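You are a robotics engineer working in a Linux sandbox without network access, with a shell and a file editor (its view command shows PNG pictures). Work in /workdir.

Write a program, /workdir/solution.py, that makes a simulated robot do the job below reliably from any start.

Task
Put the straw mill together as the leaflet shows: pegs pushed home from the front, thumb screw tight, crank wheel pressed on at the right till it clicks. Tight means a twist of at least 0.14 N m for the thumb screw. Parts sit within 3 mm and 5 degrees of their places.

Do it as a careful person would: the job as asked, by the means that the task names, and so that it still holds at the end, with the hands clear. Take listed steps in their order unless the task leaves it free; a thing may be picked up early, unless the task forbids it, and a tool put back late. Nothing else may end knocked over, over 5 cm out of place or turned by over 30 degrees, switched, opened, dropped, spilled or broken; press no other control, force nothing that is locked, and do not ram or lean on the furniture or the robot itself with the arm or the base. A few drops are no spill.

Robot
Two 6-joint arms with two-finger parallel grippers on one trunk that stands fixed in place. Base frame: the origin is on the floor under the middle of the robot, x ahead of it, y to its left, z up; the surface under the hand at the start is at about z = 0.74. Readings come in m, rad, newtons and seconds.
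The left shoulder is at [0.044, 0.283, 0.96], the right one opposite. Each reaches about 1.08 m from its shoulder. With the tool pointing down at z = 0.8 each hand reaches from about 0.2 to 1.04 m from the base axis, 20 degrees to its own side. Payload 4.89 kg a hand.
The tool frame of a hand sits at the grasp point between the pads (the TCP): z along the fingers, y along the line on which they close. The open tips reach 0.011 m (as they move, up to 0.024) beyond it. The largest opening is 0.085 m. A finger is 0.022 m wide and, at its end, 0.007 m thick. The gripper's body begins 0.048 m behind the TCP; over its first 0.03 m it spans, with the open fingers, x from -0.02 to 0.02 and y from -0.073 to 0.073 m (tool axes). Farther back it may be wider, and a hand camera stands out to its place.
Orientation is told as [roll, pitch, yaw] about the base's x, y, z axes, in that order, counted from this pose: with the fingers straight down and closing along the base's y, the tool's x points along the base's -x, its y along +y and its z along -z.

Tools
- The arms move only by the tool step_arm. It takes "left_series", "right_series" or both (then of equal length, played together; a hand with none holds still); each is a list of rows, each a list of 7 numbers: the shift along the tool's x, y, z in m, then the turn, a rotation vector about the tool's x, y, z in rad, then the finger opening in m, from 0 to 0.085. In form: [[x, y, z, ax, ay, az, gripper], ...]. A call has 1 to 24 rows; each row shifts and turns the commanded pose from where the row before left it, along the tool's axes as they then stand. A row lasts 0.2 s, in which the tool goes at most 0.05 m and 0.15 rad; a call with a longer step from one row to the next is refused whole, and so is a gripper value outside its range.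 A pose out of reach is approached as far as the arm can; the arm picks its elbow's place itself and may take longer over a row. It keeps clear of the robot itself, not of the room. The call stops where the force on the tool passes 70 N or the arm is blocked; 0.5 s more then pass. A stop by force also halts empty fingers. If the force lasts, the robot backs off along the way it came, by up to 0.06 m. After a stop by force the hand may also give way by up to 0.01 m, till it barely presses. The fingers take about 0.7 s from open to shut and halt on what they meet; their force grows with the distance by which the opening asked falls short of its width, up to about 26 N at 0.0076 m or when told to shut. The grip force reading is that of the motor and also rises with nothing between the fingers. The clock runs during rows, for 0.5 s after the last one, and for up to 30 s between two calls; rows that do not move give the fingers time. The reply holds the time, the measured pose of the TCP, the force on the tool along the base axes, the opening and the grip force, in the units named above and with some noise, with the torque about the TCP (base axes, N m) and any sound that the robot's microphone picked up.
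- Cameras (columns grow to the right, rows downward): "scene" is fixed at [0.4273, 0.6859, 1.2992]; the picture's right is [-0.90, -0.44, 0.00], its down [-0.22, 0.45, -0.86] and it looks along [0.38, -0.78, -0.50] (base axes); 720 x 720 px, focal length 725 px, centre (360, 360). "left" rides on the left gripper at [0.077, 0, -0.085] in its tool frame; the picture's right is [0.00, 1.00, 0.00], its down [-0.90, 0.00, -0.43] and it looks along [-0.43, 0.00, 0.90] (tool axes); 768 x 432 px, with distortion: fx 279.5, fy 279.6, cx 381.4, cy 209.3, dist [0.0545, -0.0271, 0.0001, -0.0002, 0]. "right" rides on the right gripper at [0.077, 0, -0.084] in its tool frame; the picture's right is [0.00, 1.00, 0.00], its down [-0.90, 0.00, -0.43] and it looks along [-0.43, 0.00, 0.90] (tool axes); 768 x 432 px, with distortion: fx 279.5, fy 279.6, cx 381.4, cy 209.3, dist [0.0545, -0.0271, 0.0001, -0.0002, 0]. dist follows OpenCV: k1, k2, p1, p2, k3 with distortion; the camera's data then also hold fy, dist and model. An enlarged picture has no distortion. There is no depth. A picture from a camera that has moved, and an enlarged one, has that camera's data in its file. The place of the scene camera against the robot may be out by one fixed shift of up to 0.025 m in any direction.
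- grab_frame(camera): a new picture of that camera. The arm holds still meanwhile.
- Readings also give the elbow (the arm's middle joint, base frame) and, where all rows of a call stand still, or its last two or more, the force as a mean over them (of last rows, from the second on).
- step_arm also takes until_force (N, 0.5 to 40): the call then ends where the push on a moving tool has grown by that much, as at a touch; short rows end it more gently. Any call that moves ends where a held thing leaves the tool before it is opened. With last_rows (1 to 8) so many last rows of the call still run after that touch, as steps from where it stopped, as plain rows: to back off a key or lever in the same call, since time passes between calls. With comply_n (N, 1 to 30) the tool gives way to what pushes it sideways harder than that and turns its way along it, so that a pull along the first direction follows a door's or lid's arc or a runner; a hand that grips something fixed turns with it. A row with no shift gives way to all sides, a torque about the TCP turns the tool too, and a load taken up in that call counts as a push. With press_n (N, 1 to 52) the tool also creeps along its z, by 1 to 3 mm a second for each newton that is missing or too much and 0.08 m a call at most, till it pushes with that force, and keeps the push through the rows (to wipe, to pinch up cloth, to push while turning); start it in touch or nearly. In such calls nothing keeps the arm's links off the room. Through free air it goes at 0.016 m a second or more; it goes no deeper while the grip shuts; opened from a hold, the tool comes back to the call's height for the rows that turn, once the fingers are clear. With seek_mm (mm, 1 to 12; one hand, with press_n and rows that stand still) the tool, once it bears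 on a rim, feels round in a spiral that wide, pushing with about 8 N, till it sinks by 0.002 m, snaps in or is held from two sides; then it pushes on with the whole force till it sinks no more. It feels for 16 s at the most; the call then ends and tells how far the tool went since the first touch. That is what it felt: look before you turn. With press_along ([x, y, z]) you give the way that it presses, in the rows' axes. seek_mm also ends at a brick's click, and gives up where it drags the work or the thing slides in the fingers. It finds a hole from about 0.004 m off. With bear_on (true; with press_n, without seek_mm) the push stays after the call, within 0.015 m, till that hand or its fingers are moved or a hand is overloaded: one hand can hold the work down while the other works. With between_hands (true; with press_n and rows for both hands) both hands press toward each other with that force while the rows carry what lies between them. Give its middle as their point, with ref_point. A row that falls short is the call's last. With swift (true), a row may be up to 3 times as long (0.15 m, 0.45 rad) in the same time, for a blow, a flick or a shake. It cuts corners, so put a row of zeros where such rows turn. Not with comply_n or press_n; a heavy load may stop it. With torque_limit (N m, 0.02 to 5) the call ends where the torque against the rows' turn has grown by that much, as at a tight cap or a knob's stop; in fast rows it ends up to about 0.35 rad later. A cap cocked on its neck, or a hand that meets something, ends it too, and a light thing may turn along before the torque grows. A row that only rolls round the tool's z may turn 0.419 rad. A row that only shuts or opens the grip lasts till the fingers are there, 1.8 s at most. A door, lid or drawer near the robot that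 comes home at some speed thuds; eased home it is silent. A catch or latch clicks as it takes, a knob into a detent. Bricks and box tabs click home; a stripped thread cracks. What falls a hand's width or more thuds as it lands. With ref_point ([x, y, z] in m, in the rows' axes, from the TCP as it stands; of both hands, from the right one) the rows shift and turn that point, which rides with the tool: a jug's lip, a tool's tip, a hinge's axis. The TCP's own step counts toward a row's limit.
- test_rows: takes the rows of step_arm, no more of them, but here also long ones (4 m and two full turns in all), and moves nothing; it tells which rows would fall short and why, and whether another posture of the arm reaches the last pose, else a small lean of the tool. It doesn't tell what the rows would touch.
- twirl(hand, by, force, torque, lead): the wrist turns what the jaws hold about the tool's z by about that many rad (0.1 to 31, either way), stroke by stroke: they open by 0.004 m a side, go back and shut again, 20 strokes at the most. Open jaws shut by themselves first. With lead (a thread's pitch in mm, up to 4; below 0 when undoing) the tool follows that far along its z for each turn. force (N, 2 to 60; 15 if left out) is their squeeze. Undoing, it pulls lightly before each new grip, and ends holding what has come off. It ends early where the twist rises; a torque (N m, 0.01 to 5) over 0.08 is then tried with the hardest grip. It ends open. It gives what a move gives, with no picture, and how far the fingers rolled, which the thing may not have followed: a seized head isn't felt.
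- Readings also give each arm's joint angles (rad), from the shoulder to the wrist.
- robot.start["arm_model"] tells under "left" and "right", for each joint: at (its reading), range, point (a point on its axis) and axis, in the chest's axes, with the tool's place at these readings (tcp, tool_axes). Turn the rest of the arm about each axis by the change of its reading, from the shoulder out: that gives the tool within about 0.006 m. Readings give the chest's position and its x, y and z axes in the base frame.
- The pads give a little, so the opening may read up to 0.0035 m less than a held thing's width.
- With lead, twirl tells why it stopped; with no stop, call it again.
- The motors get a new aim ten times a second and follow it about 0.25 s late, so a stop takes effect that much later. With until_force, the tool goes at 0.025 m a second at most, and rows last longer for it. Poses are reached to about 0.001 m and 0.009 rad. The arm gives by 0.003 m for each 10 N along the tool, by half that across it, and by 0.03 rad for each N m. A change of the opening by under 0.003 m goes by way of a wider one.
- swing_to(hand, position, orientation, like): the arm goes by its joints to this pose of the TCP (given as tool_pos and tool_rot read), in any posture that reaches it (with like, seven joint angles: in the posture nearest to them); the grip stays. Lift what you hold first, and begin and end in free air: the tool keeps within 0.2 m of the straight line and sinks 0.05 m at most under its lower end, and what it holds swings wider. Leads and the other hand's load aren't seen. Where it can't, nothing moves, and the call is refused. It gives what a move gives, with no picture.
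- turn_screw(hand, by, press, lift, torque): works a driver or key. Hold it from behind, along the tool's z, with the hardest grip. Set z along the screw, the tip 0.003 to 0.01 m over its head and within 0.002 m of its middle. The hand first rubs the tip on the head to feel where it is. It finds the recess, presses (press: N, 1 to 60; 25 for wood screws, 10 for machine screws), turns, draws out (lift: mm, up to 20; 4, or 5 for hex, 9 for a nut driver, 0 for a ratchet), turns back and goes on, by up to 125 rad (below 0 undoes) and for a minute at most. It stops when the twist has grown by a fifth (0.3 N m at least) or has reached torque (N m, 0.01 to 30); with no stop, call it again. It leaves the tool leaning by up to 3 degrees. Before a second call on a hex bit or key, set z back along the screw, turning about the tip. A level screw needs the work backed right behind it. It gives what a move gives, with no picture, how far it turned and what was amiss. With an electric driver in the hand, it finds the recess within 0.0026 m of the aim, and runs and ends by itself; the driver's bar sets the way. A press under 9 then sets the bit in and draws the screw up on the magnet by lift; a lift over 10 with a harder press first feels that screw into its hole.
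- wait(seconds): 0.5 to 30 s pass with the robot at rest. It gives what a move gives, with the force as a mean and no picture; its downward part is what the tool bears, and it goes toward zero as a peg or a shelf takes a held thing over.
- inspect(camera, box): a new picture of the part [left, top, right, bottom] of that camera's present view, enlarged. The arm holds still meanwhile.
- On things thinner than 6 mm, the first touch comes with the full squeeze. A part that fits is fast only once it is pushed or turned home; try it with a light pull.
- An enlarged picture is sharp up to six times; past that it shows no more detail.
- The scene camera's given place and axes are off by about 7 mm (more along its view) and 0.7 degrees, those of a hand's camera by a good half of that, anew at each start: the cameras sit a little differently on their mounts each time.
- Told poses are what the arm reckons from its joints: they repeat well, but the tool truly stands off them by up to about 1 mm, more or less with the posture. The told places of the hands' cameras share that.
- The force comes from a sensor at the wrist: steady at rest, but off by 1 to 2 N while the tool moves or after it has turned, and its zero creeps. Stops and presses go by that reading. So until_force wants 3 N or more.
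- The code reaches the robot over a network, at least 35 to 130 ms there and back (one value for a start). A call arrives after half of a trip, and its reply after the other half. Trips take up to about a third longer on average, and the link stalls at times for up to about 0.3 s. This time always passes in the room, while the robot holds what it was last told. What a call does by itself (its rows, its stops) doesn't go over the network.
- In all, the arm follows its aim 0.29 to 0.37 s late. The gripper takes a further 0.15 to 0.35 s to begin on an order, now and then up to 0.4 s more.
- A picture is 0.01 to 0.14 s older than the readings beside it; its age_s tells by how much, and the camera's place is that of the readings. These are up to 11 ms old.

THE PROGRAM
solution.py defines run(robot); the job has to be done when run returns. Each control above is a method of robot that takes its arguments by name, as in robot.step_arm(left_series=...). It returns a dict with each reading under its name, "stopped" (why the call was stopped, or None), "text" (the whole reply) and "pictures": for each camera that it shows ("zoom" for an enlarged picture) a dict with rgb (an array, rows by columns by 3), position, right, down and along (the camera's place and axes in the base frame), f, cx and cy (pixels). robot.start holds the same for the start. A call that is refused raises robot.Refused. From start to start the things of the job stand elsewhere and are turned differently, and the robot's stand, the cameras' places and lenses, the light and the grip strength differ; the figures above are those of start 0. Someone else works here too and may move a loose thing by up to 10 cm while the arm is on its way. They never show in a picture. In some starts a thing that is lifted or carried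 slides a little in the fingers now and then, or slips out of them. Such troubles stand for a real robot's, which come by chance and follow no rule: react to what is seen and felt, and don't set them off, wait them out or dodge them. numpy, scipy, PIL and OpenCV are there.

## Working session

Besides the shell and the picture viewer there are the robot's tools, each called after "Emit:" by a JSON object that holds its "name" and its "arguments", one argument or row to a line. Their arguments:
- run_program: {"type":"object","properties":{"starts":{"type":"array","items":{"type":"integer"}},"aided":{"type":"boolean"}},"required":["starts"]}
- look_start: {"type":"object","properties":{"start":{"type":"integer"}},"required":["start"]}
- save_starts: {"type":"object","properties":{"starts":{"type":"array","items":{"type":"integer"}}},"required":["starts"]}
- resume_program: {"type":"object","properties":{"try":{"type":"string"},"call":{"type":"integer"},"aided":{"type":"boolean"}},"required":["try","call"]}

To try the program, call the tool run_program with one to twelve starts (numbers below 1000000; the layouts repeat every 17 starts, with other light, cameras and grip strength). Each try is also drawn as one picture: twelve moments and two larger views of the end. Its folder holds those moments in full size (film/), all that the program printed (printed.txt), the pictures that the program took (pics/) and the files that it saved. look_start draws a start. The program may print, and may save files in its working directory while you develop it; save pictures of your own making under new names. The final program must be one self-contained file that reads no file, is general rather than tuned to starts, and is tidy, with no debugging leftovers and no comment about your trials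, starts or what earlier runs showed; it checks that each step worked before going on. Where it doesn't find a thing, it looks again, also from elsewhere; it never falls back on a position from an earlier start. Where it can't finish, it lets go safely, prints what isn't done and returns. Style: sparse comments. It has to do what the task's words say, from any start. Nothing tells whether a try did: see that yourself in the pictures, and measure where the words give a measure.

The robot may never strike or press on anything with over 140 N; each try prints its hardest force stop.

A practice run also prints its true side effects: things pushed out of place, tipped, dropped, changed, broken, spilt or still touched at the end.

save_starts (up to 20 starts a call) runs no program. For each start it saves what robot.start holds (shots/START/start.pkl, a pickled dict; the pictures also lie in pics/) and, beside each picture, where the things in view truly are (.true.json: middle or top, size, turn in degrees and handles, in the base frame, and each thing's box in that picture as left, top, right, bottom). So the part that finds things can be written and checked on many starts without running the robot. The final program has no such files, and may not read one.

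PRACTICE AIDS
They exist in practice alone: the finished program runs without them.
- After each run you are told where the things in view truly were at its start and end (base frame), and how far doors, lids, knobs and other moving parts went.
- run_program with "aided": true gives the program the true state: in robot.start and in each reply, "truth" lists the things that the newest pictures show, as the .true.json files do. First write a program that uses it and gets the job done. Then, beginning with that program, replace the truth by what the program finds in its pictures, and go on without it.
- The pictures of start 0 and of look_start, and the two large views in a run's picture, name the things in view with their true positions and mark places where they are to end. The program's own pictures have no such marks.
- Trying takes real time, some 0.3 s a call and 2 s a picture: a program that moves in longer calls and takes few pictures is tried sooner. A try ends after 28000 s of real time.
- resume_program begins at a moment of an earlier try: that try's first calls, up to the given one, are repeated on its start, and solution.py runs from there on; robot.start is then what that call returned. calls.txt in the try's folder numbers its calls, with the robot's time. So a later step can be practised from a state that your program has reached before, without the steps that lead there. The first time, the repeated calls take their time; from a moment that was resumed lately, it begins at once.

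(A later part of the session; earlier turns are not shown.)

```bash
cd /workdir && cat src/g_plan.py src/j_fitting.py
```

```text
# ---------------------------------------------------------------- choosing grips

TIGHT, ROOMY = 1.5 * MM, 7 * MM
HOVER, LIFT = 0.06, 0.04
ALL_ROUND = range(-180, 180, 10)
ROLLER_GRIPS = [(turned(X, range(-30, 31, 6)), 40, 0, range(-21, 22, 7), range(-35, 36, 7), (6, 9))]
# The frames in which the fingers close along y, the width, the height of the spot gripped,
# its shifts along x, the tool's leans about y, and how far the tips go past the spot.
GRIPS = {
    'pale roller': ROLLER_GRIPS,
    'dark roller': ROLLER_GRIPS,
    'saddle': [([np.eye(4)], 11.6, 20.5, range(-24, 25, 6), ALL_ROUND, (0, 3, 6, 10)),
               ([pose(20.5 * MM * Z, rot(X * np.pi / 2))], 10, 0, range(-22, 23, 11), ALL_ROUND, (0, 3, 6))],
    'bridge': [([np.eye(4)], 32, 9, range(-30, 31, 6), ALL_ROUND, (-3, -1, 1, 3, 5, 6.5)),
               ([pose(9 * MM * Z, rot(X * np.pi / 2))], 18, 0, range(-30, 31, 15), ALL_ROUND, (-6, 0, 6))],
    'peg': [([A @ turn(Z * np.pi / 2) for A in turned(Y, (0, 90))], 18, 0, (-20, -17, -14, -11), ALL_ROUND,
             (-1, 1, 3, 5, 6.5))],
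    'screw': [(turned(Z, range(0, 180, 30)), 31, 38, (0,), range(-180, 180, 5), (3, 6)),
              (turned(Z, range(0, 180, 30)), 7.6, 10, (0,), range(100, 261, 10), (2, 6))],
    'guide': [(turned(Z, [90]), 54, 11, range(-20, 21, 10), range(-180, 180, 6), (-2, 1, 4, 6.5, 8.5)),
              (turned(Z, (90, 270)), 54, 11, range(11, 24), range(-20, -7), (-5, -3.5, -2)),
              ([np.eye(4)], 60, 8, (-12, 0, 12), ALL_ROUND, (-2, 1, 5))],
    'wheel': [(turned(Z, range(0, 180, 15)), 56, 10, (-3, 0, 3), range(-180, 180, 10), (-2, 0, 2, 4, 7))],
}


class Grips:
    """The ways to hold a part: the tool's poses in the part's frame, the widths, and how poor each hold is.

    Grips that meet the part askew reach farther, but are only good for bringing it to a better place.
    """

    def __init__(self, kind):
        shape, rows = SHAPES[kind], []
        for frames, width, height, shifts, leans, depths in GRIPS[kind]:
            tip = tip_reach(width * MM)
            leaning = [L @ F @ pose(R=DOWN) for L in turned(Y, leans) for F in EITHER_WAY]
            pad = np.array(list(itertools.product(range(-10, 11, 2), [width / 2 - 1], np.arange(-24.5, 0)))) * MM
            for shift, L, depth in itertools.product(shifts, leaning, depths):
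                tips = pose((shift * MM, 0, height * MM)) @ L @ pose(Z * depth * MM)
                cover = np.sum(shape.distance(apply(frames[0] @ tips, pad)) < 0)
                rows += [(F @ tips, tip, width * MM, cover, (shift - np.mean(shifts)) / 25) for F in frames]
        best = max(row[3] for row in rows)
        rows = [(tips, tip, width, 2.5 * (1 - cover / best) ** 2 + (45 / cover) ** 2 + lever ** 2, 0)
                for tips, tip, width, cover, lever in rows if cover > 30]
        sound = [row for row in rows if row[3] < 1.5]
        some = np.random.default_rng(0).permutation(len(sound))[:800]
        rows += [(tips @ turn(X * np.radians(skew)), tip, width + 0.4 * MM * abs(skew), cost + 1 + abs(skew) / 10, skew)
                 for tips, tip, width, cost, _ in (sound[k] for k in some) for skew in (-20, -10, 10, 20)]
        self.T = np.array([tips @ pose(-tip * Z) for tips, tip, *_ in rows])
        self.width, self.cost, self.skew = np.array([row[2:] for row in rows]).T
        self.inverse, self.middle, self.skin = np.linalg.inv(self.T), shape.middle, shape.skin
        self.groups = [(w, self.width == w) for w in np.unique(self.width)]

    def cramp(self, point, margin, back=0.0):
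        """For each grip, the cost of the hand's nearness to a point in the part's frame."""
        local, gap = self.inverse[:, :3] @ np.r_[point, 1] + back * Z, np.empty(len(self.T))
        for width, k in self.groups:
            gap[k] = gripper(width + margin).distance(local[k])
        return np.where(gap > TIGHT, 3 * ramp(gap, ROOMY, TIGHT) ** 2, np.inf)

    def fouled(self, k):
        """The grips that the part itself is in the way of, judged by its point nearest to the hand in grip k."""
        gaps = gripper(self.width[k] + 6 * MM).distance(apply(self.inverse[k], self.skin))
        return np.isinf(self.cramp(self.skin[gaps.argmin()], 6 * MM))


grips_of = functools.lru_cache(None)(Grips)


def awkwardness(hand, ways):
    """The cost to the arm of going through the poses along the first axis."""
    q = hand.ik(ways)
    stretch, roll, fold = q[..., 2].min(0), np.abs(q[..., 5]).max(0), np.abs(q[..., 4] - np.pi / 2).max(0)
    cost = 3 * ramp(stretch, 0.6, 0.25) ** 2 + ramp(roll, 2.6, 2.9) + 2 * ramp(fold, 0.7, 1.1)
    return np.where((stretch > 0.2) & (roll < 2.9) & (np.ptp(q[..., 5], axis=0) < 3), cost, np.inf)


class Place:
    """A pose of a part, with the moves that a hand holding it there has to be free to make."""

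    def __init__(self, T, moves, margin, cost, short=None, screens=()):
        self.T, self.moves, self.margin, self.cost = T, moves, margin, cost
        self.seat, self.short, self.screens = short is not None, short, screens

    def ways(self, tool):
        return np.array([M @ tool @ pose(-back * Z) for M, back in self.moves])

    def leans(self, grips):
        """For each grip, the tool's angle to the vertical; infinite where it is too flat or too near the table."""
        tool = self.T @ grips.T
        lean = np.arccos(np.clip(-tool[:, 2, 2], -1, 1))
        usable = (lean < np.radians(75)) & (grips.skew == 0) if self.seat else lean < np.radians(61)
        for width, group in grips.groups:
            k, corners = usable & group, np.vstack([gripper(width + m).corners for m in (0, self.margin)])
            heights = tool[k, 2, :3] @ corners.T + tool[k, 2, 3:] - TABLE
            usable[k] = (heights > np.where(corners[:, 2] > 0, 1.8 * MM, 0.01)).all(1)
        return np.where(usable, lean, np.inf)

    def strain(self, hands, grips):
        """For each hand and grip, how awkward it is; infinite where it is out of reach."""
        tool, cost = self.T @ grips.T, np.full((len(hands), len(grips.T)), np.inf, np.float32)
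        lean = self.leans(grips)
        usable = np.isfinite(lean)
        ways, middle = self.ways(tool[usable]), apply(self.moves[-1][0] @ self.T, grips.middle)
        for hand, row in zip(hands, cost):
            sights = ways[-1, :, :3] @ hand.camera[:, 3] - middle
            blind = np.any([b.shape.cast(apply(inv(b.T), middle), sights @ b.T[:3, :3]).min(0) < 1 for b in self.screens], 0)
            row[usable] = awkwardness(hand, ways) + lean[usable] ** 2 + 1.5 * blind + self.cost
        return cost

    def admits(self, hand, obstacles):
        """Whether there is reach and room for the hand, with its load as it now sits in the fingers."""
        ways, shape = self.ways(self.T @ hand.grip), gripper(hand.width + self.margin)
        joints = hand.ik(ways)
        gaps = (min(obstacles.gap(shape, T), obstacles.link_gap(hand, q)) for T, q in zip(ways, joints))
        return not np.isnan(joints).any() and all(gap > 0 for gap in gaps)


def on_table(T, cost=0.0, margin=14 * MM):
    moves = [(pose(up * Z), back) for up, back in ((0, 0), (0.02, 0), (LIFT, 0), (0, 0.025), (0, HOVER))]
    return Place(T, moves, margin, cost)


def seats(step, mill, screens, goals=None):
    """The places at which to let go of a part; one that slides down by itself may be let go a little short."""
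    R, places = mill[:3, :3], []
    for short in np.array(step.shorts) * MM:
        shifts = np.linspace(-step.way * short, step.entry, int(step.depth / 0.02) + 2)
        moves = [(pose(R @ (d - shifts[0])), 0) for d in (*shifts, step.standoff)]
        if step.kind == 'screw':
            moves[1:1] = [(mill @ pose(-8 * MM * Z) @ A @ inv(mill), 0) for A in turned(Z, (-50, -25, 0, 25, 50))]
        for G in goals or step.goals:
            knob_up = 0.5 * (1 + G[2, 0]) if step.kind == 'wheel' else 0.0
            places.append(Place(mill @ pose(shifts[0]) @ G, moves, 8 * MM, knob_up + 300 * short, short, screens))
    return places


Leg = collections.namedtuple('Leg', 'hand grip width skew source target cost')


class Handover:
    """A stop in the air where the other hand takes the part, by a grip that can set it down the right way up."""
    seat, moves, margin = False, None, 12 * MM
    BACKS = (0, 0.025, HOVER)

    def __init__(self, kind):
        self.grips, self.takers = grips_of(kind), {}
        leans = on_table(pose((TABLE - MM) * Z) @ RESTS[kind]).leans(self.grips)
        self.cost = np.where(self.grips.skew, np.inf, self.grips.cost + leans ** 2)

    def splay(self, givers, takers):
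        cosine = self.grips.T[givers, :3, 2] @ self.grips.T[takers, :3, 2].T
        return np.where(np.abs(cosine) < 0.52, 4 * cosine ** 2, np.inf) + self.cost[takers]

    def strain(self, hands, grips):
        order = np.argsort(self.cost)
        best = order[np.unique(grips.T[order, :3, 2].round(2), axis=0, return_index=True)[1]]
        return np.tile(np.float32(3 + self.splay(slice(None), best).min(1)), (len(hands), 1))

    def match(self, k):
        """Tells whether this grip leaves room for the other hand, and notes the grip for that one."""
        grips = self.grips
        skin = gripper(grips.width[k] + self.margin).skin
        points = np.vstack([apply(grips.T[k], skin - back * Z) for back in self.BACKS])
        cost = self.splay(k, slice(None))
        while cost.min() < np.inf:
            taker = cost.argmin()
            shape, local = gripper(grips.width[taker] + self.margin), apply(grips.inverse[taker], points)
            gaps, back = min(((shape.distance(local + back * Z), back) for back in self.BACKS), key=lambda g: g[0].min())
            cost[grips.fouled(taker) | (grips.cramp(points[gaps.argmin()], self.margin, back) > 0.3)] = np.inf
            if cost[taker] < np.inf:
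                self.takers[grips.T[k].tobytes()] = taker
                return True
        return False

    def next_leg(self, leg, hand):
        k = self.takers[leg.grip.tobytes()]
        return Leg(hand, self.grips.T[k], self.grips.width[k], 0, self, None, 0)

    def meeting(self, giver, leg, spots, obstacles):
        """The part's pose above one of the spots that is easiest on both arms, or None."""
        right, left = (giver.grip[:3, 2], leg.grip[:3, 2])[::int(giver.mirror[1])]
        across, up = unit(right - left), -unit(right + left)
        level, found = np.array([np.cross(across, up), across, up]), []
        for spot, rise, yaw, pitch in itertools.product(spots, (0.13, 0.22), np.arange(-1.2, 1.3, 0.3), (0, 0.3, 0.6)):
            R = rot(Z * yaw) @ rot(-Y * pitch) @ level
            T = pose(spot + rise * Z - R @ self.grips.middle, R)
            ways = [(hand, np.array([T @ grip @ pose(-back * Z) for back in self.BACKS]))
                    for hand, grip in ((giver, giver.grip), (leg.hand, leg.grip))]
            found.append((sum(awkwardness(*way) for way in ways) + 4 * rise + abs(yaw) / 2, T, ways))
        for cost, T, ways in sorted(found, key=lambda f: f[0]):
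            if cost < np.inf and all(obstacles.arm_gap(hand, tool) > 0.02 for hand, tools in ways for tool in tools):
                return T
        return None


class Planner:
    """Finds the hands, grips and stops on the table that bring a part to a seat. Room is checked only as needed."""

    def __init__(self, hands, part, sources, targets, obstacles):
        self.hands, self.obstacles, self.grips = hands, obstacles, grips_of(part.kind)
        self.places = sources + targets
        self.start = np.float32([0] * len(sources) + [np.inf] * len(targets))
        self.strain = np.array([p.strain(hands, self.grips) for p in self.places])
        self.cramp = np.zeros_like(self.strain[:, :1])
        self.hold = self.grips.cost.astype(np.float32)
        self.checked = set()

    def check(self, index, h, k):
        """Checks one hold. The nearest point found counts against all other grips as well."""
        self.checked.add((index, h, k))
        place, grips = self.places[index], self.grips
        if isinstance(place, Handover):
            self.strain[index, :, k] += 0 if place.match(k) else np.inf
            return
        ways, shape = place.ways(place.T @ grips.T[k]), gripper(grips.width[k] + place.margin)
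        self.hold[grips.fouled(k)] = np.inf
        nearest = [self.obstacles.nearest(shape, T, ROOMY) for T in ways]
        (gap, point), (M, back) = min(zip(nearest, place.moves), key=lambda pair: pair[0][0])
        for other, row, strain in zip(self.places, self.cramp, self.strain):
            if gap < ROOMY and other.moves is place.moves and strain.min() < np.inf:
                row[:] = np.maximum(row, grips.cramp(apply(inv(M @ other.T), point), place.margin, back))
        hand = self.hands[h]
        if gap > TIGHT and min(self.obstacles.link_gap(hand, q) for q in hand.ik(ways)) < 0.012:
            self.strain[index, h, norm(grips.T[:, :3, 2] - grips.T[k, :3, 2]) < 0.01] = np.inf

    def cheapest(self, legs):
        """The cost of the best way, and its holds (place, hand, grip) in order, as far as is known by now."""
        cost, final = self.strain + self.cramp, np.array([p.seat or isinstance(p, Handover) for p in self.places])
        reached, stages, ends = self.start, [], []
        for _ in range(legs):
            live = np.isfinite(reached)
            carried = (reached[live, None, None] + cost[live]).min(0, initial=np.inf) + self.hold
            stages.append((reached, carried))
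            placed = (carried + cost).min((1, 2))
            ends.append(np.where(final, placed, np.inf))
            reached = np.where(final, np.inf, placed)
        last, place = np.unravel_index(np.argmin(ends), (legs, len(cost)))
        total, holds = ends[last][place], []
        for reached, carried in stages[last::-1]:
            h, k = np.unravel_index((carried + cost[place]).argmin(), carried.shape)
            source = (reached + cost[:, h, k]).argmin()
            holds, place = [(source, h, k), (place, h, k)] + holds, source
        return total, holds

    def first_leg(self, legs):
        for _ in range(1500):
            total, holds = self.cheapest(legs)
            if total == np.inf:
                break
            if self.checked.issuperset(holds):
                (source, h, k), (target, _, _) = holds[:2]
                return Leg(self.hands[h], self.grips.T[k], self.grips.width[k], self.grips.skew[k],
                           self.places[source], self.places[target], total)
            for hold in set(holds) - self.checked:
                self.check(*hold)
        return None


# ---------------------------------------------------------------- setting parts in

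class Fitting:
    """A hand at work on the seat of one part."""

    def __init__(self, bench, hand, step, place):
        self.bench, self.hand, self.step, self.place = bench, hand, step, place
        self.mill = bench.mill.T
        self.goal = pose(step.way * place.short) @ inv(self.mill) @ place.T
        self.way = self.mill[:3, :3] @ step.way
        self.mouth = apply(self.mill, self.goal[:3, 3] + Z * step.entry)

    def tool(self, shift):
        return self.mill @ pose(shift) @ self.goal @ self.hand.grip

    def outside(self, distance):
        return self.tool(-distance * self.step.way)

    @property
    def to_go(self):
        return (self.outside(0) - self.hand.T)[:3, 3] @ self.way

    def look(self):
        self.mill = self.bench.sight(self.hand, self.mouth)
        if not self.place.admits(self.hand, self.bench.obstacles(self.hand)):
            raise Setback(f'the {self.step.name} has shifted too far in the fingers')

    def bring(self):
        self.bench.travel(self.hand, self.tool(self.step.standoff))
        self.look()
        self.hand.line(self.tool(self.step.entry), 0.006)

    def take_hold(self, part, leg):
        """Grips a part that is already some way in."""
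        hand = self.hand
        hand.grip = leg.grip
        hand.set_opening(leg.width + self.place.margin)
        self.bench.travel(hand, self.tool(self.step.standoff))
        hand.line(self.tool(self.step.entry), 0.006)
        views = self.bench.glance(hand, part)
        self.bench.examine(views, part)
        self.mill = self.bench.rig.eye(hand) @ inv(views[0].T) @ self.bench.mill.T
        out = self.step.errors(inv(self.bench.mill.T) @ part.T)[0]
        if not hand.line(self.outside(out), 4 * MM, until_force=6):
            raise Setback(f'the fingers met something on the way to the {self.step.name}')
        self.bench.seize(part, leg)
        hand.grip = inv(self.mill @ pose(-out * self.step.way) @ self.goal) @ hand.T

    def outs(self):
        """How far each corner of the held part stands out of its seat."""
        corners = self.hand.load.shape.corners
        return (apply(self.mill @ self.goal, corners) - apply(self.hand.T @ inv(self.hand.grip), corners)) @ self.way

    def enter(self, attempt):
        """Goes over the rim in a small spiral, so that an edge that catches comes free."""
        u, v, way = np.roll(self.step.way, 1), np.roll(self.step.way, 2), self.step.way
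        if self.outs().min() < self.step.depth:
            self.hand.shift((self.outs().min() - self.step.depth - 3 * MM) * self.way, 5 * MM)
            self.hand.line(self.tool(self.step.entry), 5 * MM)
            self.look()
        self.hand.line(self.outside(self.step.depth + 1.5 * MM), 2 * MM)
        note('  aim', (self.outside(self.step.depth) - self.hand.T)[:3, 3] @ self.mill[:3, :3] * 1000)  #dbg
        k, first, widest = np.linspace(0, 1, 24), 0.2 * attempt, 1.2 + 0.15 * attempt
        radii, angles = np.interp(k, (0.15, 0.6, 0.85, 1), (first, widest, widest, 0)) * MM, 19 * k + 2.4 * attempt
        outs = self.step.depth - np.interp(k, (0, 0.15, 1), (-0.5, 1.5, 4)) * MM
        shifts = [r * (np.cos(a) * u + np.sin(a) * v) - out * way for r, a, out in zip(radii, angles, outs)]
        return self.hand.play([self.tool(shift) for shift in shifts], until_force=14)

    def is_home(self):
        if self.step.kind == 'wheel':
            return self.bench.rig.clicked
        return self.to_go < self.place.short + 1.5 * MM

    def insert(self):
        for attempt in range(6):
            self.look()
            if self.outs().max() < self.step.depth - 2 * MM or self.enter(attempt):
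                note('  entered', (self.step.depth - self.to_go) * 1000, self.hand.force)  #dbg
                force = 6 + attempt * (4 if self.step.kind == 'wheel' else 2)
                end = self.place.short or min(self.to_go, 0) - 3 * MM
                self.hand.line(self.outside(end), 2.5 * MM, until_force=force)
            note('  in', (self.outside(0) - self.hand.T)[:3, 3] @ self.mill[:3, :3] * 1000, self.hand.force, bool(self.bench.rig.state['stopped']), self.bench.rig.heard)  #dbg
            if self.is_home():
                return
            self.hand.shift(-5 * MM * self.way, 5 * MM)
        raise Setback(f'the {self.step.name} does not go in')

    def release(self):
        part, self.hand.load = self.hand.load, None
        self.bench.loose.append(part.loosen(self.bench.mill.T @ self.goal, 0, 0))
        if self.step.kind == 'screw':
            winder = Winder(self.hand, self.bench.obstacles(self.hand, part))
            try:
                winder.tighten()
            finally:
                part.loosen(pose(-winder.sunk * Z) @ part.T, 0, 0)
                winder.let_go(0.0)
        else:
            self.hand.set_opening(self.hand.width + self.place.margin + MM)

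    def withdraw(self):
        entry, standoff = self.tool(self.step.entry), self.tool(self.step.standoff)
        if within(self.hand.aim, self.outside(self.to_go), 0.015, 0.6) and self.to_go < self.step.depth + 0.01:
            self.hand.play(straight(self.hand.aim, entry, 0.01) + straight(entry, standoff, 0.01))


class Winder:
    """Turns the thumb screw down about its own axis, in strokes as long as the arm allows."""
    PITCH, TIGHT, PRESS = 1.25 * MM, 0.14, 1.2 * MM

    def __init__(self, hand, obstacles):
        self.hand, self.start, self.shut, self.open = hand, hand.aim, hand.opening, hand.width + 9 * MM
        self.axis = pose((hand.T @ inv(hand.grip))[:3, 3])
        self.angle = self.sunk = 0.0

        def free(angle):
            q, lowest = hand.ik(self.tool(angle, 0)), self.tool(angle, 8 * MM)
            return (q[2] > 0.25 and abs(q[5]) < 2.8 and abs(q[5] - hand.q[5] - angle * hand.mirror[1]) < 1
                    and obstacles.gap(gripper(self.open), lowest) > 0 and obstacles.link_gap(hand, q) > 0.01)

        self.first, self.last = (s * 0.1 * len(list(itertools.takewhile(free, s * np.arange(0.1, 6, 0.1)))) for s in (-1, 1))
        note('  strokes', self.first, self.last)  #dbg

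    def tool(self, angle, sunk):
        return self.axis @ pose(-sunk * Z, rot(-angle * Z)) @ inv(self.axis) @ self.start

    def swing(self, to, pitch=0.0, **options):
        angles = np.r_[np.linspace(self.angle, to, int(abs(to - self.angle) / 0.13) + 2), to]
        depths = self.sunk + (angles - self.angle) * pitch / (2 * np.pi)
        press = self.PRESS if self.hand.opening == self.shut else 0.0
        poses = [self.tool(a, d + press) for a, d in zip(angles, depths)]
        free = self.hand.play(poses, **options)
        reached = np.argmin([offset(T, self.hand.aim)[1] for T in poses])
        self.angle, self.sunk = angles[reached], depths[reached]
        return free

    def let_go(self, back_to):
        self.hand.set_opening(self.open)
        self.swing(back_to)

    def torque(self):
        return (self.hand.read('moment') + np.cross((self.hand.T - self.axis)[:3, 3], self.hand.force))[2]

    def twist(self):
        """Turns on a little from a fresh grip. Returns the torque that falls away as the fingers then open."""
        self.let_go((self.first + self.last) / 2 - 0.12)
        self.hand.set_opening(self.shut)
        self.swing(self.angle + 0.24)
        held = self.torque()
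        self.hand.set_opening(self.open)
        note('  twist', held - self.torque(), self.hand.force)  #dbg
        return held - self.torque()

    def is_tight(self):
        felt = [self.twist()]
        while len(felt) < 5 and felt[-1] > 0.4 * self.TIGHT:
            felt.append(self.twist())
            if min(felt[-2:]) > 1.25 * self.TIGHT:
                return True
        return False

    def tighten(self):
        limit = 0.1
        for _ in range(50):
            free = self.swing(self.last, self.PITCH, torque_limit=limit)
            note('  stroke', self.sunk * 1000, free, self.hand.width * 1000, self.hand.force, self.hand.read('moment') * 100)  #dbg
            if not free and self.is_tight():
                return
            if self.sunk > 0.011:
                break
            limit = limit if free else min(limit + 0.03, 0.25)
            self.let_go(self.first)
            self.hand.set_opening(self.shut)
        raise Setback('the thumb screw does not get tight')
```

```bash
cd /workdir && cat src/k_job.py src/y_dev.py src/probe5.py src/probe9.py; cat dev/d2.py; cat dev/lib.py
```

```text
# ---------------------------------------------------------------- the job

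class Job:
    def __init__(self, robot):
        self.rig = Rig(robot)
        self.bench = Bench(self.rig)
        self.fittings = collections.Counter()

    def plan(self, part, sources, targets, legs):
        obstacles = Obstacles(self.bench.things(part), self.bench.clutter)
        return Planner(self.rig.hands, part, sources, targets, obstacles).first_leg(legs)

    def choose(self, step):
        """The part to take for this step, and the first leg of its way."""
        bench, plans = self.bench, []
        parts, screens = [b for b in bench.loose if b.kind == step.kind], [bench.mill, *bench.mounted.values()]
        for part in parts:
            T = inv(bench.mill.T) @ part.T
            if step.begun(T):
                places = seats(step, bench.mill.T, screens, [step.nearest_goal(T)])
                leg = self.plan(part, places, places, 1)
                if leg:
                    note('replan', step.name, leg.hand.side, float(leg.cost), leg.target.short)  #dbg
                    return part, leg
                if not step.way[2]:
                    raise Setback(f'no way was found to push the {step.name} on')
        for legs, count in ((1, 0), (2, 4), (3, 2)):
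            for part in parts:
                level = bench.at_rest(part)
                T = part.loosen(part.T if level is None else level, 0, 0).T
                targets = seats(step, bench.mill.T, screens) + bench.stations(part, [RESTS[part.kind]], count)
                if T[2, 2] < 0.5 and 'roller' not in part.kind and part.kind != 'peg':
                    lying = [] if level is None else resting(part.kind, pose(R=T[:3, :3]))
                    targets += [Handover(part.kind)] + bench.stations(part, lying, count // 2)
                leg = self.plan(part, [on_table(T), on_table(T, 0.7, 7 * MM)], targets, legs)
                plans += [(part, leg)] if leg else []
            if any(leg.cost < 6 * legs for _, leg in plans):
                break
        if not plans:
            raise Setback(f'no way was found to bring the {step.name} to its place' if parts else f'no {step.kind} is seen')
        part, leg = min(plans, key=lambda plan: plan[1].cost); note('plan', step.name, leg.hand.side, float(leg.cost), 'seat' if leg.target.seat else 'HANDOVER' if isinstance(leg.target, Handover) else leg.target.T[:3, 3] * 1000, getattr(leg.target, 'short', ''), leg.grip[:3, 3] * 1000, leg.width * 1000, leg.skew)  #dbg
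        return min(plans, key=lambda plan: plan[1].cost)

    def pick(self, part, leg):
        """Takes the part up. Returns False, with empty fingers, if it lies otherwise than the plan assumed."""
        bench, hand, planned = self.bench, leg.hand, part.T @ leg.grip
        hand.set_opening(leg.width + leg.source.margin)
        bench.travel(hand, planned @ pose(-HOVER * Z))
        bench.relocate(hand, part)
        if not within(part.T @ leg.grip, planned, 4 * MM, 0.07):
            return False
        self.close_in(part, leg)
        hand.shift(LIFT * Z)
        return True

    def close_in(self, part, leg):
        hand, tool = leg.hand, part.T @ leg.grip
        try:
            hand.line(tool @ pose(-0.035 * Z), 0.01)
            if not hand.line(tool, 4 * MM, until_force=6):
                raise Setback(f'the fingers met something on the way to the {part.kind}')
            self.bench.seize(part, leg)
        except Setback:
            hand.line(tool @ pose(-HOVER * Z))
            raise

    def hand_over(self, part, leg):
        bench, giver, taker, handover = self.bench, leg.hand, self.rig.other(leg.hand), leg.target
        leg = handover.next_leg(leg, taker)
        bench.sight(giver)
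        spots = [place.T[:3, 3] for place in bench.stations(part, [np.eye(4)], 3)[::12]]
        T = handover.meeting(giver, leg, spots, Obstacles(bench.things(), bench.clutter))
        if T is None:
            raise Setback(f'there is no room to pass the {part.kind} from hand to hand')
        bench.travel(giver, T @ giver.grip)
        bench.sight(giver)
        taker.set_opening(leg.width + handover.margin)
        bench.move(taker, part.T @ leg.grip @ pose(-HOVER * Z))
        bench.examine([self.rig.shoot(taker, apply(part.T, part.shape.corners))], part)
        self.close_in(part, leg)
        giver.load = None
        giver.set_opening(giver.width + handover.margin)
        giver.line(giver.aim @ pose(-HOVER * Z), 0.01)
        bench.park(giver)
        bench.sight(taker)
        self.free_hands()

    def set_down(self, hand, place):
        bench, part, tool = self.bench, hand.load, place.T @ hand.grip
        bench.travel(hand, pose(LIFT * Z) @ tool)
        hand.line(pose(0.015 * Z) @ tool, 0.01)
        hand.line(pose(-2 * MM * Z) @ tool, 1.5 * MM, until_force=4)
        note('  down', (hand.T - tool)[:3, 3] * 1000, hand.force)  #dbg
        bench.loose.append(part.loosen(place.T, 0, 0))
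        hand.load = None
        hand.set_opening(hand.width + place.margin + MM)
        hand.line(hand.aim @ pose(-HOVER * Z), 0.012)
        bench.relocate(hand, part)

    def mount(self, step, part, leg):
        bench, hand = self.bench, leg.hand
        fitting = Fitting(bench, hand, step, leg.target)
        self.fittings[step] += 1
        try:
            if leg.source.seat:
                fitting.take_hold(part, leg)
            else:
                bench.sight(hand)
                fitting.bring()
            fitting.insert()
            fitting.release()
        finally:
            fitting.withdraw()
        if not bench.examine(bench.glance(hand, part), part) and not bench.examine(bench.round_mill(), part):
            raise Setback(f'the {step.name} is not seen in its place')

    def free_hands(self):
        """Sets down whatever is still held."""
        for hand in self.rig.hands:
            if hand.load:
                part, obstacles = hand.load, Obstacles(self.bench.things(), self.bench.clutter)
                part.loosen(hand.T @ inv(hand.grip), 0, 0)
                others = [stance @ A for stance in STANCES[part.kind] for A in EITHER_WAY]
                places = [place for stances in ([RESTS[part.kind]], others, resting(part.kind, pose(R=part.T[:3, :3])))
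                          for place in sorted(self.bench.stations(part, stances, 6),
                                              key=lambda p: p.cost + offset(p.T, part.T)[1])]
                place = next((p for p in places if p.admits(hand, obstacles)), None)
                if place is None:
                    raise Setback(f'there is no room to set the {part.kind} down')
                self.set_down(hand, place)

    def advance(self, step):
        """Brings the step's part one leg on, and counts the step as done if the part then sits in its place."""
        bench = self.bench
        if not self.settle(step, step.kind not in ('screw', 'wheel')):
            part, leg = self.choose(step)
            if not leg.source.seat and not self.pick(part, leg):
                return
            if leg.target.seat:
                self.mount(step, part, leg)
                self.settle(step, True)
            elif isinstance(leg.target, Handover):
                self.hand_over(part, leg)
            else:
                self.set_down(leg.hand, leg.target)

    def sits(self, step, part):
        """A peg that keeps rolling in its hole is in the end left as it lies."""
        proud = 2.6 * MM if step in self.bench.mounted and step.kind != 'peg' else 1.3 * MM
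        return step.seated(inv(self.bench.mill.T) @ part.T, proud, step.kind != 'peg' or self.fittings[step] < 6)

    def settle(self, step, fast):
        for part in self.bench.loose:
            if fast and part.kind == step.kind and self.sits(step, part):
                self.bench.loose.remove(part)
                self.bench.mounted[step] = part
                return True
        return False

    def carry_out(self, step):
        troubled = False
        for _ in range(9):
            try:
                checkpoint(self, troubled=troubled)  #dbg
                if troubled:
                    self.free_hands()
                    self.bench.search([s.kind for s in STEPS if s not in self.bench.mounted])
                self.advance(step)
                troubled = False
            except Setback as setback:
                note('SETBACK', setback)  #dbg
                print(f'{step.name}: {setback}')
                troubled = True
            if step in self.bench.mounted:
                return
        raise Setback(f'the {step.name} could not be put in')

    def check(self):
        """Looks the whole mill over, and takes back the steps whose parts no longer sit right."""
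        views = self.bench.round_mill()
        for step, part in list(self.bench.mounted.items()):
            self.bench.examine(views, part)
            if not self.sits(step, part):
                self.bench.loose.append(self.bench.mounted.pop(step))

    def undone(self):
        return [step for step in STEPS if step not in self.bench.mounted]

    def assemble(self):
        for _ in range(3):
            for step in self.undone():
                self.carry_out(step)
            self.check()
            if not self.undone():
                return

    def stand_back(self):
        self.free_hands()
        for hand in self.rig.hands:
            self.bench.park(hand)


import pickle, time
np.set_printoptions(precision=1, suppress=True, linewidth=200)
LOG, PICS, CALLS = [], [], [0]
def note(*a):
    line = f'[{CALLS[0]}] ' + ' '.join(f'{v:.2f}' if isinstance(v, float) else '(' + ' '.join(f'{u:.2f}' if isinstance(u, float) else str(u) for u in v) + ')' if isinstance(v, tuple) else str(v) for v in a)
    with open('log.txt', 'a') as f:
        f.write(line + '\n')
_call = Rig.call
def call(self, name, **kw):
    CALLS[0] += 1
    r = _call(self, name, **kw)
    if name == 'inspect':
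        PICS.append((kw['camera'], r['pictures']['zoom'], {k: v for k, v in self.state.items() if k != 'pictures'}))
    with open('replies.txt', 'a') as f:
        f.write(f'[{CALLS[0]}] {name} ' + str({k: (len(v) if 'series' in k else v) for k, v in kw.items()}) + '\n' + r['text'] + '\n\n')
    return r
Rig.call = call
def show(view, bodies, others=()):
    im = view.rgb[:, :, ::-1].clip(0, 255).astype(np.uint8).copy()
    for t in trace_all([view], bodies, others, 0.001):
        gap, bel, W = t.match(0.0004)
        for p, b in zip(view.project(W), bel):
            cv2.circle(im, tuple(int(x) for x in p * 16), 14, (255, 255, 0) if b > .3 else (255, 0, 255), -1, cv2.LINE_AA, 4)
    cv2.imwrite(f'o{CALLS[0]:03d}{"s" if im.shape[0] > 600 else "h"}.jpg', im)
SNAPS = []
def frozen(b):
    def plain(b): return (b.kind, b.T.tolist())
    rig = b.rig
    return dict(calls=CALLS[0], mounts={k: m.x.tolist() for k, m in rig.mounts.items()}, fixtures=[plain(x) for x in b.fixtures], loose=[plain(x) for x in b.loose],
                 mounted=[plain(x) for x in b.mounted.values()], steps=[STEPS.index(x) for x in b.mounted], clutter=b.clutter.astype(np.float32), spots=b.spots.astype(np.float32), arm_model=rig.state['arm_model'],
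                 hands=[(h.opening, h.load and plain(h.load), None if h.grip is None else h.grip.tolist(), h.camera.tolist(), h.aim.tolist()) for h in rig.hands],
                 lenses={k: {**v, 'rgb': v['rgb'].shape} for k, v in rig.lenses.items()}, state={k: v for k, v in rig.state.items() if k != 'pictures'})
def snapshot(b, what, hand, arg):
    SNAPS.append((what, hand and hand.side, arg, len(PICS), {**frozen(b), 'clutter': np.zeros((0, 3)), 'spots': np.zeros((0, 4))}))
def checkpoint(job, **extra):
    b = job.bench
    if b.mill is None or not hasattr(b, 'spots'): return
    pickle.dump({**frozen(b), 'extra': extra}, open(f'ck{CALLS[0]:03d}.pkl', 'wb'))
def thaw(robot, s):
    class Proxy:
        start = {**s['state'], 'pictures': {k: {**v, 'rgb': np.zeros(v['rgb'], np.uint8)} for k, v in s['lenses'].items()}}
        def __getattr__(self, k): return getattr(robot, k)
    job = Job(Proxy())
    def body(x): return Body(x[0], np.array(x[1]))
    b = job.bench
    for k, x in s['mounts'].items(): job.rig.mounts[k].x = np.array(x)
    b.fixtures, b.loose, b.mounted = ([body(x) for x in s[k]] for k in ('fixtures', 'loose', 'mounted'))
    b.mounted = dict(zip([STEPS[i] for i in s.get('steps', range(10))], b.mounted))
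    b.mill, b.clutter, b.spots = b.fixtures[0], s['clutter'].astype(float), s['spots'].astype(float)
    for h, (o, load, grip, cam, aim) in zip(job.rig.hands, s['hands']):
        h.opening, h.load, h.grip, h.camera, h.aim = o, load and body(load), grip and np.array(grip), np.array(cam), np.array(aim)
    for h in job.rig.hands: h.home = resting_pose(h, job.rig.eye(None)[:3, 3], b.mill.middle)
    job.extra = s.get('extra')
    return job
def restore(robot, blob):
    import base64, zlib
    s = pickle.loads(zlib.decompress(base64.b64decode(blob)))
    CALLS[0] = s['calls']
    return thaw(robot, s)
def tail(rig):
    return [l[:90] for l in rig.state['text'].split('\n') if not l.startswith(('left_', 'right_', 'clock', 'chest', 'left joints', 'right joints'))]

def run(robot):
    job = restore(robot, BLOB) if BLOB else Job(robot)
    try:
        if not BLOB:
            job.bench.survey()
        elif job.extra.get('troubled'):
            job.free_hands()
            job.bench.search([s.kind for s in job.undone()])
        job.assemble()
    except Setback as e:
        note('GIVEN UP', e); print(e)
    finally:
        checkpoint(job)
        pickle.dump((robot.start, PICS, SNAPS), open('survey.pkl', 'wb'))
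    job.stand_back()
    note('END', [s.name for s in job.undone()], time.process_time())

def run(robot):
    job = restore(robot, BLOB) if BLOB else Job(robot)
    rng = np.random.default_rng(int(abs(robot.start['right_tool_pos'][1]) * 1e4) + SEED)
    todo = list(DROPS)
    pick = Job.pick
    def dropping(self, part, leg):
        ok = pick(self, part, leg)
        step = job.undone()[0]
        if ok and step.name in todo and not isinstance(leg.target, Handover):
            todo.remove(step.name)
            hand, b = leg.hand, job.bench
            if TILT:
                hand.shift(0.05 * Z)
                for _ in range(100):
                    T = hand.aim @ turn(unit(rng.normal(size=3) * [1, 1, 0]) * rng.uniform(0.7, 1.3))
                    if b.obstacles(hand).arm_gap(hand, T) > 0.012 and route(hand, T, b.obstacles(hand)):
                        b.move(hand, T); break
            else:
                b.park(job.rig.other(hand))
                goal = Fitting(b, hand, step, leg.target).tool(step.standoff) if leg.target.seat else pose(LIFT * Z) @ leg.target.T @ hand.grip
                rows = route(hand, goal, b.obstacles(hand))
                hand.play(rows[:int(len(rows) * rng.uniform(*SHARE)) + 1])
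            hand.load, job.rig.dropped_at = None, hand.T[:3, 3]
            hand.set_opening(hand.width + 0.02)
            note('DROP', part.kind, hand.T[:3, 3] * 1000)
            raise Setback('dropped for the test')
        return ok
    Job.pick = dropping
    try:
        if not BLOB:
            job.bench.survey()
        elif job.extra.get('troubled'):
            job.free_hands()
            job.bench.search([s.kind for s in job.undone()])
        job.assemble()
    except Setback as e:
        note('GIVEN UP', e); print(e)
    finally:
        checkpoint(job)
        pickle.dump((robot.start, PICS, SNAPS), open('survey.pkl', 'wb'))
    job.stand_back()
    note('END', [s.name for s in job.undone()], time.process_time())
from lib import *
import resource
for name,kind,held,job,wide,close,scene,tr in drops(sys.argv[1]):
    if len(sys.argv)>2 and name not in sys.argv[2]: continue
    b=job.bench; t=time.time(); views=wide+b.registered(close)
    F=sorted(b.fallen(views,kind),key=lambda f:-f[0]); t2=time.time()
    err=[min(norm(f[2].middle-q['centre']) for q in tr)*1000 for f in F]
    print(name,kind,[q['tilt'] for q in tr],f'{t2-t:.0f}s',' '.join(f'{s:.2f},{c:.2f}/{e:.0f}@{np.degrees(np.arccos(x.T[2,2])):.0f}' for (s,c,x),e in list(zip(F,err))[:6]),'| false',max([f[0] for f,e in zip(F,err) if e>40],default=0).__round__(2),flush=True)
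import glob,os,json,pickle,sys
_src=''.join(open(f).read() for f in sorted(glob.glob('/workdir/src/[a-m]_*.py')))
open('/workdir/dev/_all.py','w').write(_src)
exec(compile(_src,'/workdir/dev/_all.py','exec'))
np.set_printoptions(precision=2,suppress=True,linewidth=170)
def draw(view,bodies,others=(),k=1):
    im=cv2.resize(view.rgb[:,:,::-1].clip(0,255).astype(np.uint8),None,fx=k,fy=k,interpolation=cv2.INTER_CUBIC)
    for t in trace_all([view],bodies,others,0.001):
        gap,bel,W=t.match(0.0004)
        for p,b in zip(view.project(W),bel):
            cv2.circle(im,tuple(int(x) for x in ((p+.5)*k-.5)*16),12,(255,255,0) if b>.3 else (255,0,255),-1,cv2.LINE_AA,4)
    return im
def sheet(ims,cols,name='a'):
    h=max(i.shape[0] for i in ims); w=max(i.shape[1] for i in ims)
    ims=[cv2.copyMakeBorder(i,0,h-i.shape[0],0,w-i.shape[1],cv2.BORDER_CONSTANT) for i in ims]
    while len(ims)%cols: ims.append(ims[0]*0)
    cv2.imwrite(f'/workdir/views/{name}.png',np.vstack([np.hstack(ims[i:i+cols]) for i in range(0,len(ims),cols)]))
def dims(views,body,slacks,others=(),fixed=(),blur=0.0004,round_axis=None):
    """least squares offsets of each distinct face coordinate"""
    idx={id(s):6*i for i,s in enumerate(slacks)}; n0=6*len(slacks); keys={}; rows=[]
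    vals=[sorted(set(np.abs(body.shape.edges[np.abs(body.shape.edges[:,3+a])<1e-6][:,a]*1000).round(2))) for a in range(3)]
    for t in trace_all(views,[body],others,0.002):
        terms,gap,w=t.equations(blur)
        g=terms[2][1][:,:3]@body.pivot[:3,:3].T@body.T[:3,:3]
        E=body.shape.edges
        for i in range(len(gap)):
            r={}
            for s,J in terms:
                if id(s) in idx:
                    for j in range(6): r[idx[id(s)]+j]=J[i,j]
            e=E[norm(E[:,:3]-t.P[i]).argmin()]
            if round_axis is None:
                if np.abs(e[3:6]).max()>0.9999:
                  for a in range(3):
                    key=('xyz'[a],round(abs(e[a])*1000,2))
                    if abs(e[3+a])<1e-6 and key not in fixed: r[n0+keys.setdefault(key,len(keys))]=g[i,a]*(np.sign(e[a]) or 1)
            else:
                ax=round_axis; p=t.P[i]; rad=p-(p@ax)*ax
                rim=abs(unit(g[i])@ax)>0.01
                if rim:
                    key=('a',round(e[:3]@ax*1000,1),round(norm(e[:3]-(e[:3]@ax)*ax)*1000,0))
                    if key[:2] not in fixed: r[n0+keys.setdefault(key,len(keys))]=g[i]@ax
                key=('r',round(norm((e[:3]-(e[:3]@ax)*ax) if rim else rad)*1000,1),0)
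                if key[:2] not in fixed: r[n0+keys.setdefault(key,len(keys))]=g[i]@unit(rad)
            rows.append((r,gap[i],w[i]))
    N=n0+len(keys); J=np.zeros((len(rows),N))
    for i,(r,_,_) in enumerate(rows):
        for k,v in r.items(): J[i,k]=v
    gap=np.array([r[1] for r in rows]); w=np.array([r[2] for r in rows])
    prior=np.r_[np.concatenate([s.sigma for s in slacks]),np.full(len(keys),0.002)]**-2.
    H=np.diag(prior)+J.T@(J*w[:,None]); x=np.linalg.solve(H,J.T@(gap*w)-prior*np.r_[np.concatenate([s.x for s in slacks]),np.zeros(len(keys))])
    sd=np.sqrt(np.diag(np.linalg.inv(H)))
    print(body.kind,'; '.join(f'{k[0]}{k[1]}{"/%d"%k[2] if len(k)>2 else ""}->{k[1]+x[n0+keys[k]]*1000:.2f}({sd[n0+keys[k]]*1000:.2f})' for k in sorted(keys) if sd[n0+keys[k]]<0.0005))
NAMES={'long pale roller':'pale roller','short dark roller':'dark roller','brass saddle':'saddle','beech bridge':'bridge','locking peg':'peg','straw guide':'guide','thumb screw':'screw','crank wheel':'wheel','screw block':'block'}
def truth(s):
    T={}
    for c in ['scene','left','right']:
        for t in json.load(open(f'/workdir/shots/{s%17}/pics/000_{c}.true.json'))['things']: T[(t['name'],tuple(t['centre']))]=t
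    out=[]
    for t in T.values():
        if t['name'] in NAMES:
            k=NAMES[t['name']]; R=rot(Z*np.radians(t['yaw']+(180 if 'roller' in k else 0)))
            out.append(Body(k,pose(np.array(t['centre'])-R@SHAPES[k].middle,R)))
    return out
def true_mill(s):
    T=pickle.load(open('/workdir/dev/mills.pkl','rb'))[s%17]
    if s%17==15: return pose([.84,-.08,.74],rot(-Z*np.pi/2))
    if s%17==9: return pose([.73,.19,.74])
    return pose([min((.84,.89),key=lambda v:abs(v-T[0,3])),min((-.03,-.08,-.13),key=lambda v:abs(v-T[1,3])),.74],rot(-Z*np.pi/2))
import time
class Fake:
    class Refused(Exception): pass
    def __init__(s,start): s.start=start
def fake_rig(s): return Rig(Fake(pickle.load(open(f'/workdir/shots/{s}/start.pkl','rb'))))
def note(*a): print(*a)
def load_survey(folder,n=20):
    start,log=pickle.load(open(f'/workdir/runs/{folder}/survey.pkl','rb'))[:2]
    s=int(folder.split('start')[1]); rig=Rig(Fake(start)); views=[]; scene=[]
    for side,p,st in log[:n]:
        rig.state=st
        (scene if side=='scene' else views).append(View(p,rig.mounts[side],[b for h in rig.hands for b in h.bodies()]))
    b=Bench(rig); M=true_mill(s); b.mill=Body('mill',M).loosen(M,(.02,.02,.001),(0,0,.2)); b.fixtures=[b.mill]; b.calibrate(views); b.find_leaflet(views[:10])
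    return s,b,views,scene
_dev=open('/workdir/src/y_dev.py').read()
exec(_dev[_dev.index('def thaw'):_dev.index('def restore')])
def snapshot(*a): pass
def checkpoint(*a,**k): pass
SHOWN=[]
def show(v,bodies,others=()): SHOWN.append(draw(v,bodies,others))
def cases(folder,what=None):
    """yields (call, what, job, hand, arg, views): rig.photo replays the recorded pictures"""
    start,pics,snaps=pickle.load(open(f'/workdir/runs/{folder}/survey.pkl','rb'))
    for j,(w,side,arg,i,s) in enumerate(snaps):
        if what and w!=what: continue
        job=thaw(Fake(None),s); rig=job.rig; views=[]
        for cam,p,st in pics[i:i+3]:
            if st['clock']>s['state']['clock']+1.5 and views and not np.allclose(st[f'{side}_tool_pos'],s['state'][f'{side}_tool_pos'],atol=4e-4): break
            rig.state=st; views.append(View(p,rig.mounts[cam],[b for h in rig.hands for b in h.bodies()]))
        queue=list(views); rig.photo=lambda *a,queue=queue: queue.pop(0)
        yield s['calls'],w,job,side and rig.hands[side=='left'],arg,views
def drops(pattern='022_*'):
    for d in sorted(glob.glob(f'/workdir/runs/{pattern}/drops.pkl')):
        D=pickle.load(open(d,'rb'))
        if not D: continue
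        pics=pickle.load(open(d.replace('drops','survey'),'rb'))[1]
        for j,(kind,held,n,m,e,s) in enumerate(D):
            job=thaw(Fake(None),s); rig=job.rig; views=[]
            for cam,p,st in pics[n:e]:
                rig.state=st; views.append(View(p,rig.mounts[cam],[b for h in rig.hands for b in h.bodies()]))
            tr={}
            for cam,p,st in pics[n:e]:
                for t in st['truth'] if isinstance(st['truth'],list) else st['truth']['things']: tr[t['name'],tuple(np.round(t['centre'],2))]=t
            known=[b.middle for b in job.bench.things() if b.kind==kind]
            tr=[t for t in tr.values() if NAMES.get(t['name'])==kind and all(norm(np.array(t['centre'])-k)>.008 for k in known)]
            yield d.split('/')[-2][9:]+'abc'[j],kind,np.array(held),job,views[:m-n],views[m-n:-1],views[-1],tr
```

```bash
cd /workdir && ls runs | tail -40 && grep -h "found" runs/020_*/log.txt | awk '{k=$3; s=$4; if ($4=="roller") {k=$3" "$4; s=$5}; if(!(k in m)||s<m[k]) m[k]=s; if(s>M[k]) M[k]=s} END {for (k in m) print k, m[k], M[k]}'; grep -h "search\|SETBACK" runs/020_*/log.txt | head -40; cat dev/ed.py; cat dev/p4.py; du -sh runs; df -h /workdir | tail -1
```

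```text
010_start8
011_start0
011_start5
012_start0
012_start3
012_start5
013_start0
013_start3
013_start5
014_start5
015_start5
016_start5
017_start5
018_start1
018_start10
018_start12
018_start13
018_start7
018_start8
019_start8
020_start14
020_start19
020_start21
020_start23
020_start26
020_start28
020_start33
021_start21
022_start34
022_start35
022_start36
022_start37
022_start38
022_start39
022_start40
022_start41
022_start42
022_start44
022_start45
022_start46
no way way
guide 1.37 1.43
block 1.16 1.46
wheel 1.37 1.43
dark roller 1.16 1.23
saddle 0.94 1.37
pale roller 1.07 1.18
bridge 1.32 1.42
peg 1.37 1.42
screw 1.22 1.35
[380] SETBACK no way was found to bring the dark roller to its place
[398] search 0 []
[431] SETBACK no way was found to bring the dark roller to its place
[449] search 0 []
[545] SETBACK no way was found to bring the dark roller to its place
[563] search 0 []
[596] SETBACK no way was found to bring the dark roller to its place
[614] search 0 []
[102] SETBACK the saddle slipped out of the fingers
[119] search 0 []
[119] SETBACK no way was found to bring the saddle to its place
[137] search 0 []
[137] SETBACK no way was found to bring the saddle to its place
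[155] search 0 []
[155] SETBACK no way was found to bring the saddle to its place
[173] search 0 []
[173] SETBACK no way was found to bring the saddle to its place
[191] search 0 []
[191] SETBACK no way was found to bring the saddle to its place
[209] search 0 []
[209] SETBACK no way was found to bring the saddle to its place
[227] search 0 []
[227] SETBACK no way was found to bring the saddle to its place
[245] search 0 []
[245] SETBACK no way was found to bring the saddle to its place
[154] SETBACK the bridge does not go in
[177] search 0 []
[469] SETBACK no way was found to bring the dark roller to its place
[487] search 0 []
[534] SETBACK no way was found to bring the dark roller to its place
[552] search 0 []
def sub(p,*pairs):
    p='/workdir/src/'+p; s=open(p).read()
    for a,b in zip(pairs[::2],pairs[1::2]):
        assert s.count(a)==1,(p,a,s.count(a))
        s=s.replace(a,b)
    open(p,'w').write(s)
def between(p,a,b,new):
    p='/workdir/src/'+p; s=open(p).read(); i=s.index(a); j=s.index(b,i) if b else len(s)
    open(p,'w').write(s[:i]+new+s[j:])
from lib import *
import lib
lib.note=lambda *a:None
for f in sys.argv[1:]:
    S=pickle.load(open(f,'rb')); job=thaw(Fake(None),S); b=job.bench; M=b.mill.T; out=[]
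    for st in job.undone():
        t=time.time(); txt=''
        try:
            for k in range(4):
                part,leg=job.choose(st); p,q=part.T@leg.grip,leg.target.T@leg.grip
                if leg.cost>3.3 or k: txt+=f" {leg.hand.side[0]}{leg.cost:.1f}{'^'*int((leg.target.short or 0)*250+.1)} {np.degrees(np.arccos(-p[2,2]*.99999)):.0f}/{np.degrees(np.arccos(-q[2,2]*.99999)):.0f} w{leg.width*1000:.0f}{'k'*bool(leg.skew)}"
                part.loosen(leg.target.T,0,0)
                if leg.target.seat: break
        except Setback: txt+=' ----'; part=[q for q in b.loose if q.kind==st.kind][0]
        if txt: out.append(f'{st.name[:2]}{txt} {time.time()-t:.0f}s')
        b.loose.remove(part); b.mounted[st]=Body(st.kind,M@(pose(-.0077*Z) if st.kind=='screw' else np.eye(4))@st.goals[0])
    print(f.split('/')[-2:],M[:2,3],'|'.join(out),flush=True)
7.8G	runs
/dev/vda        252G  9.3G   72G  12% /
```

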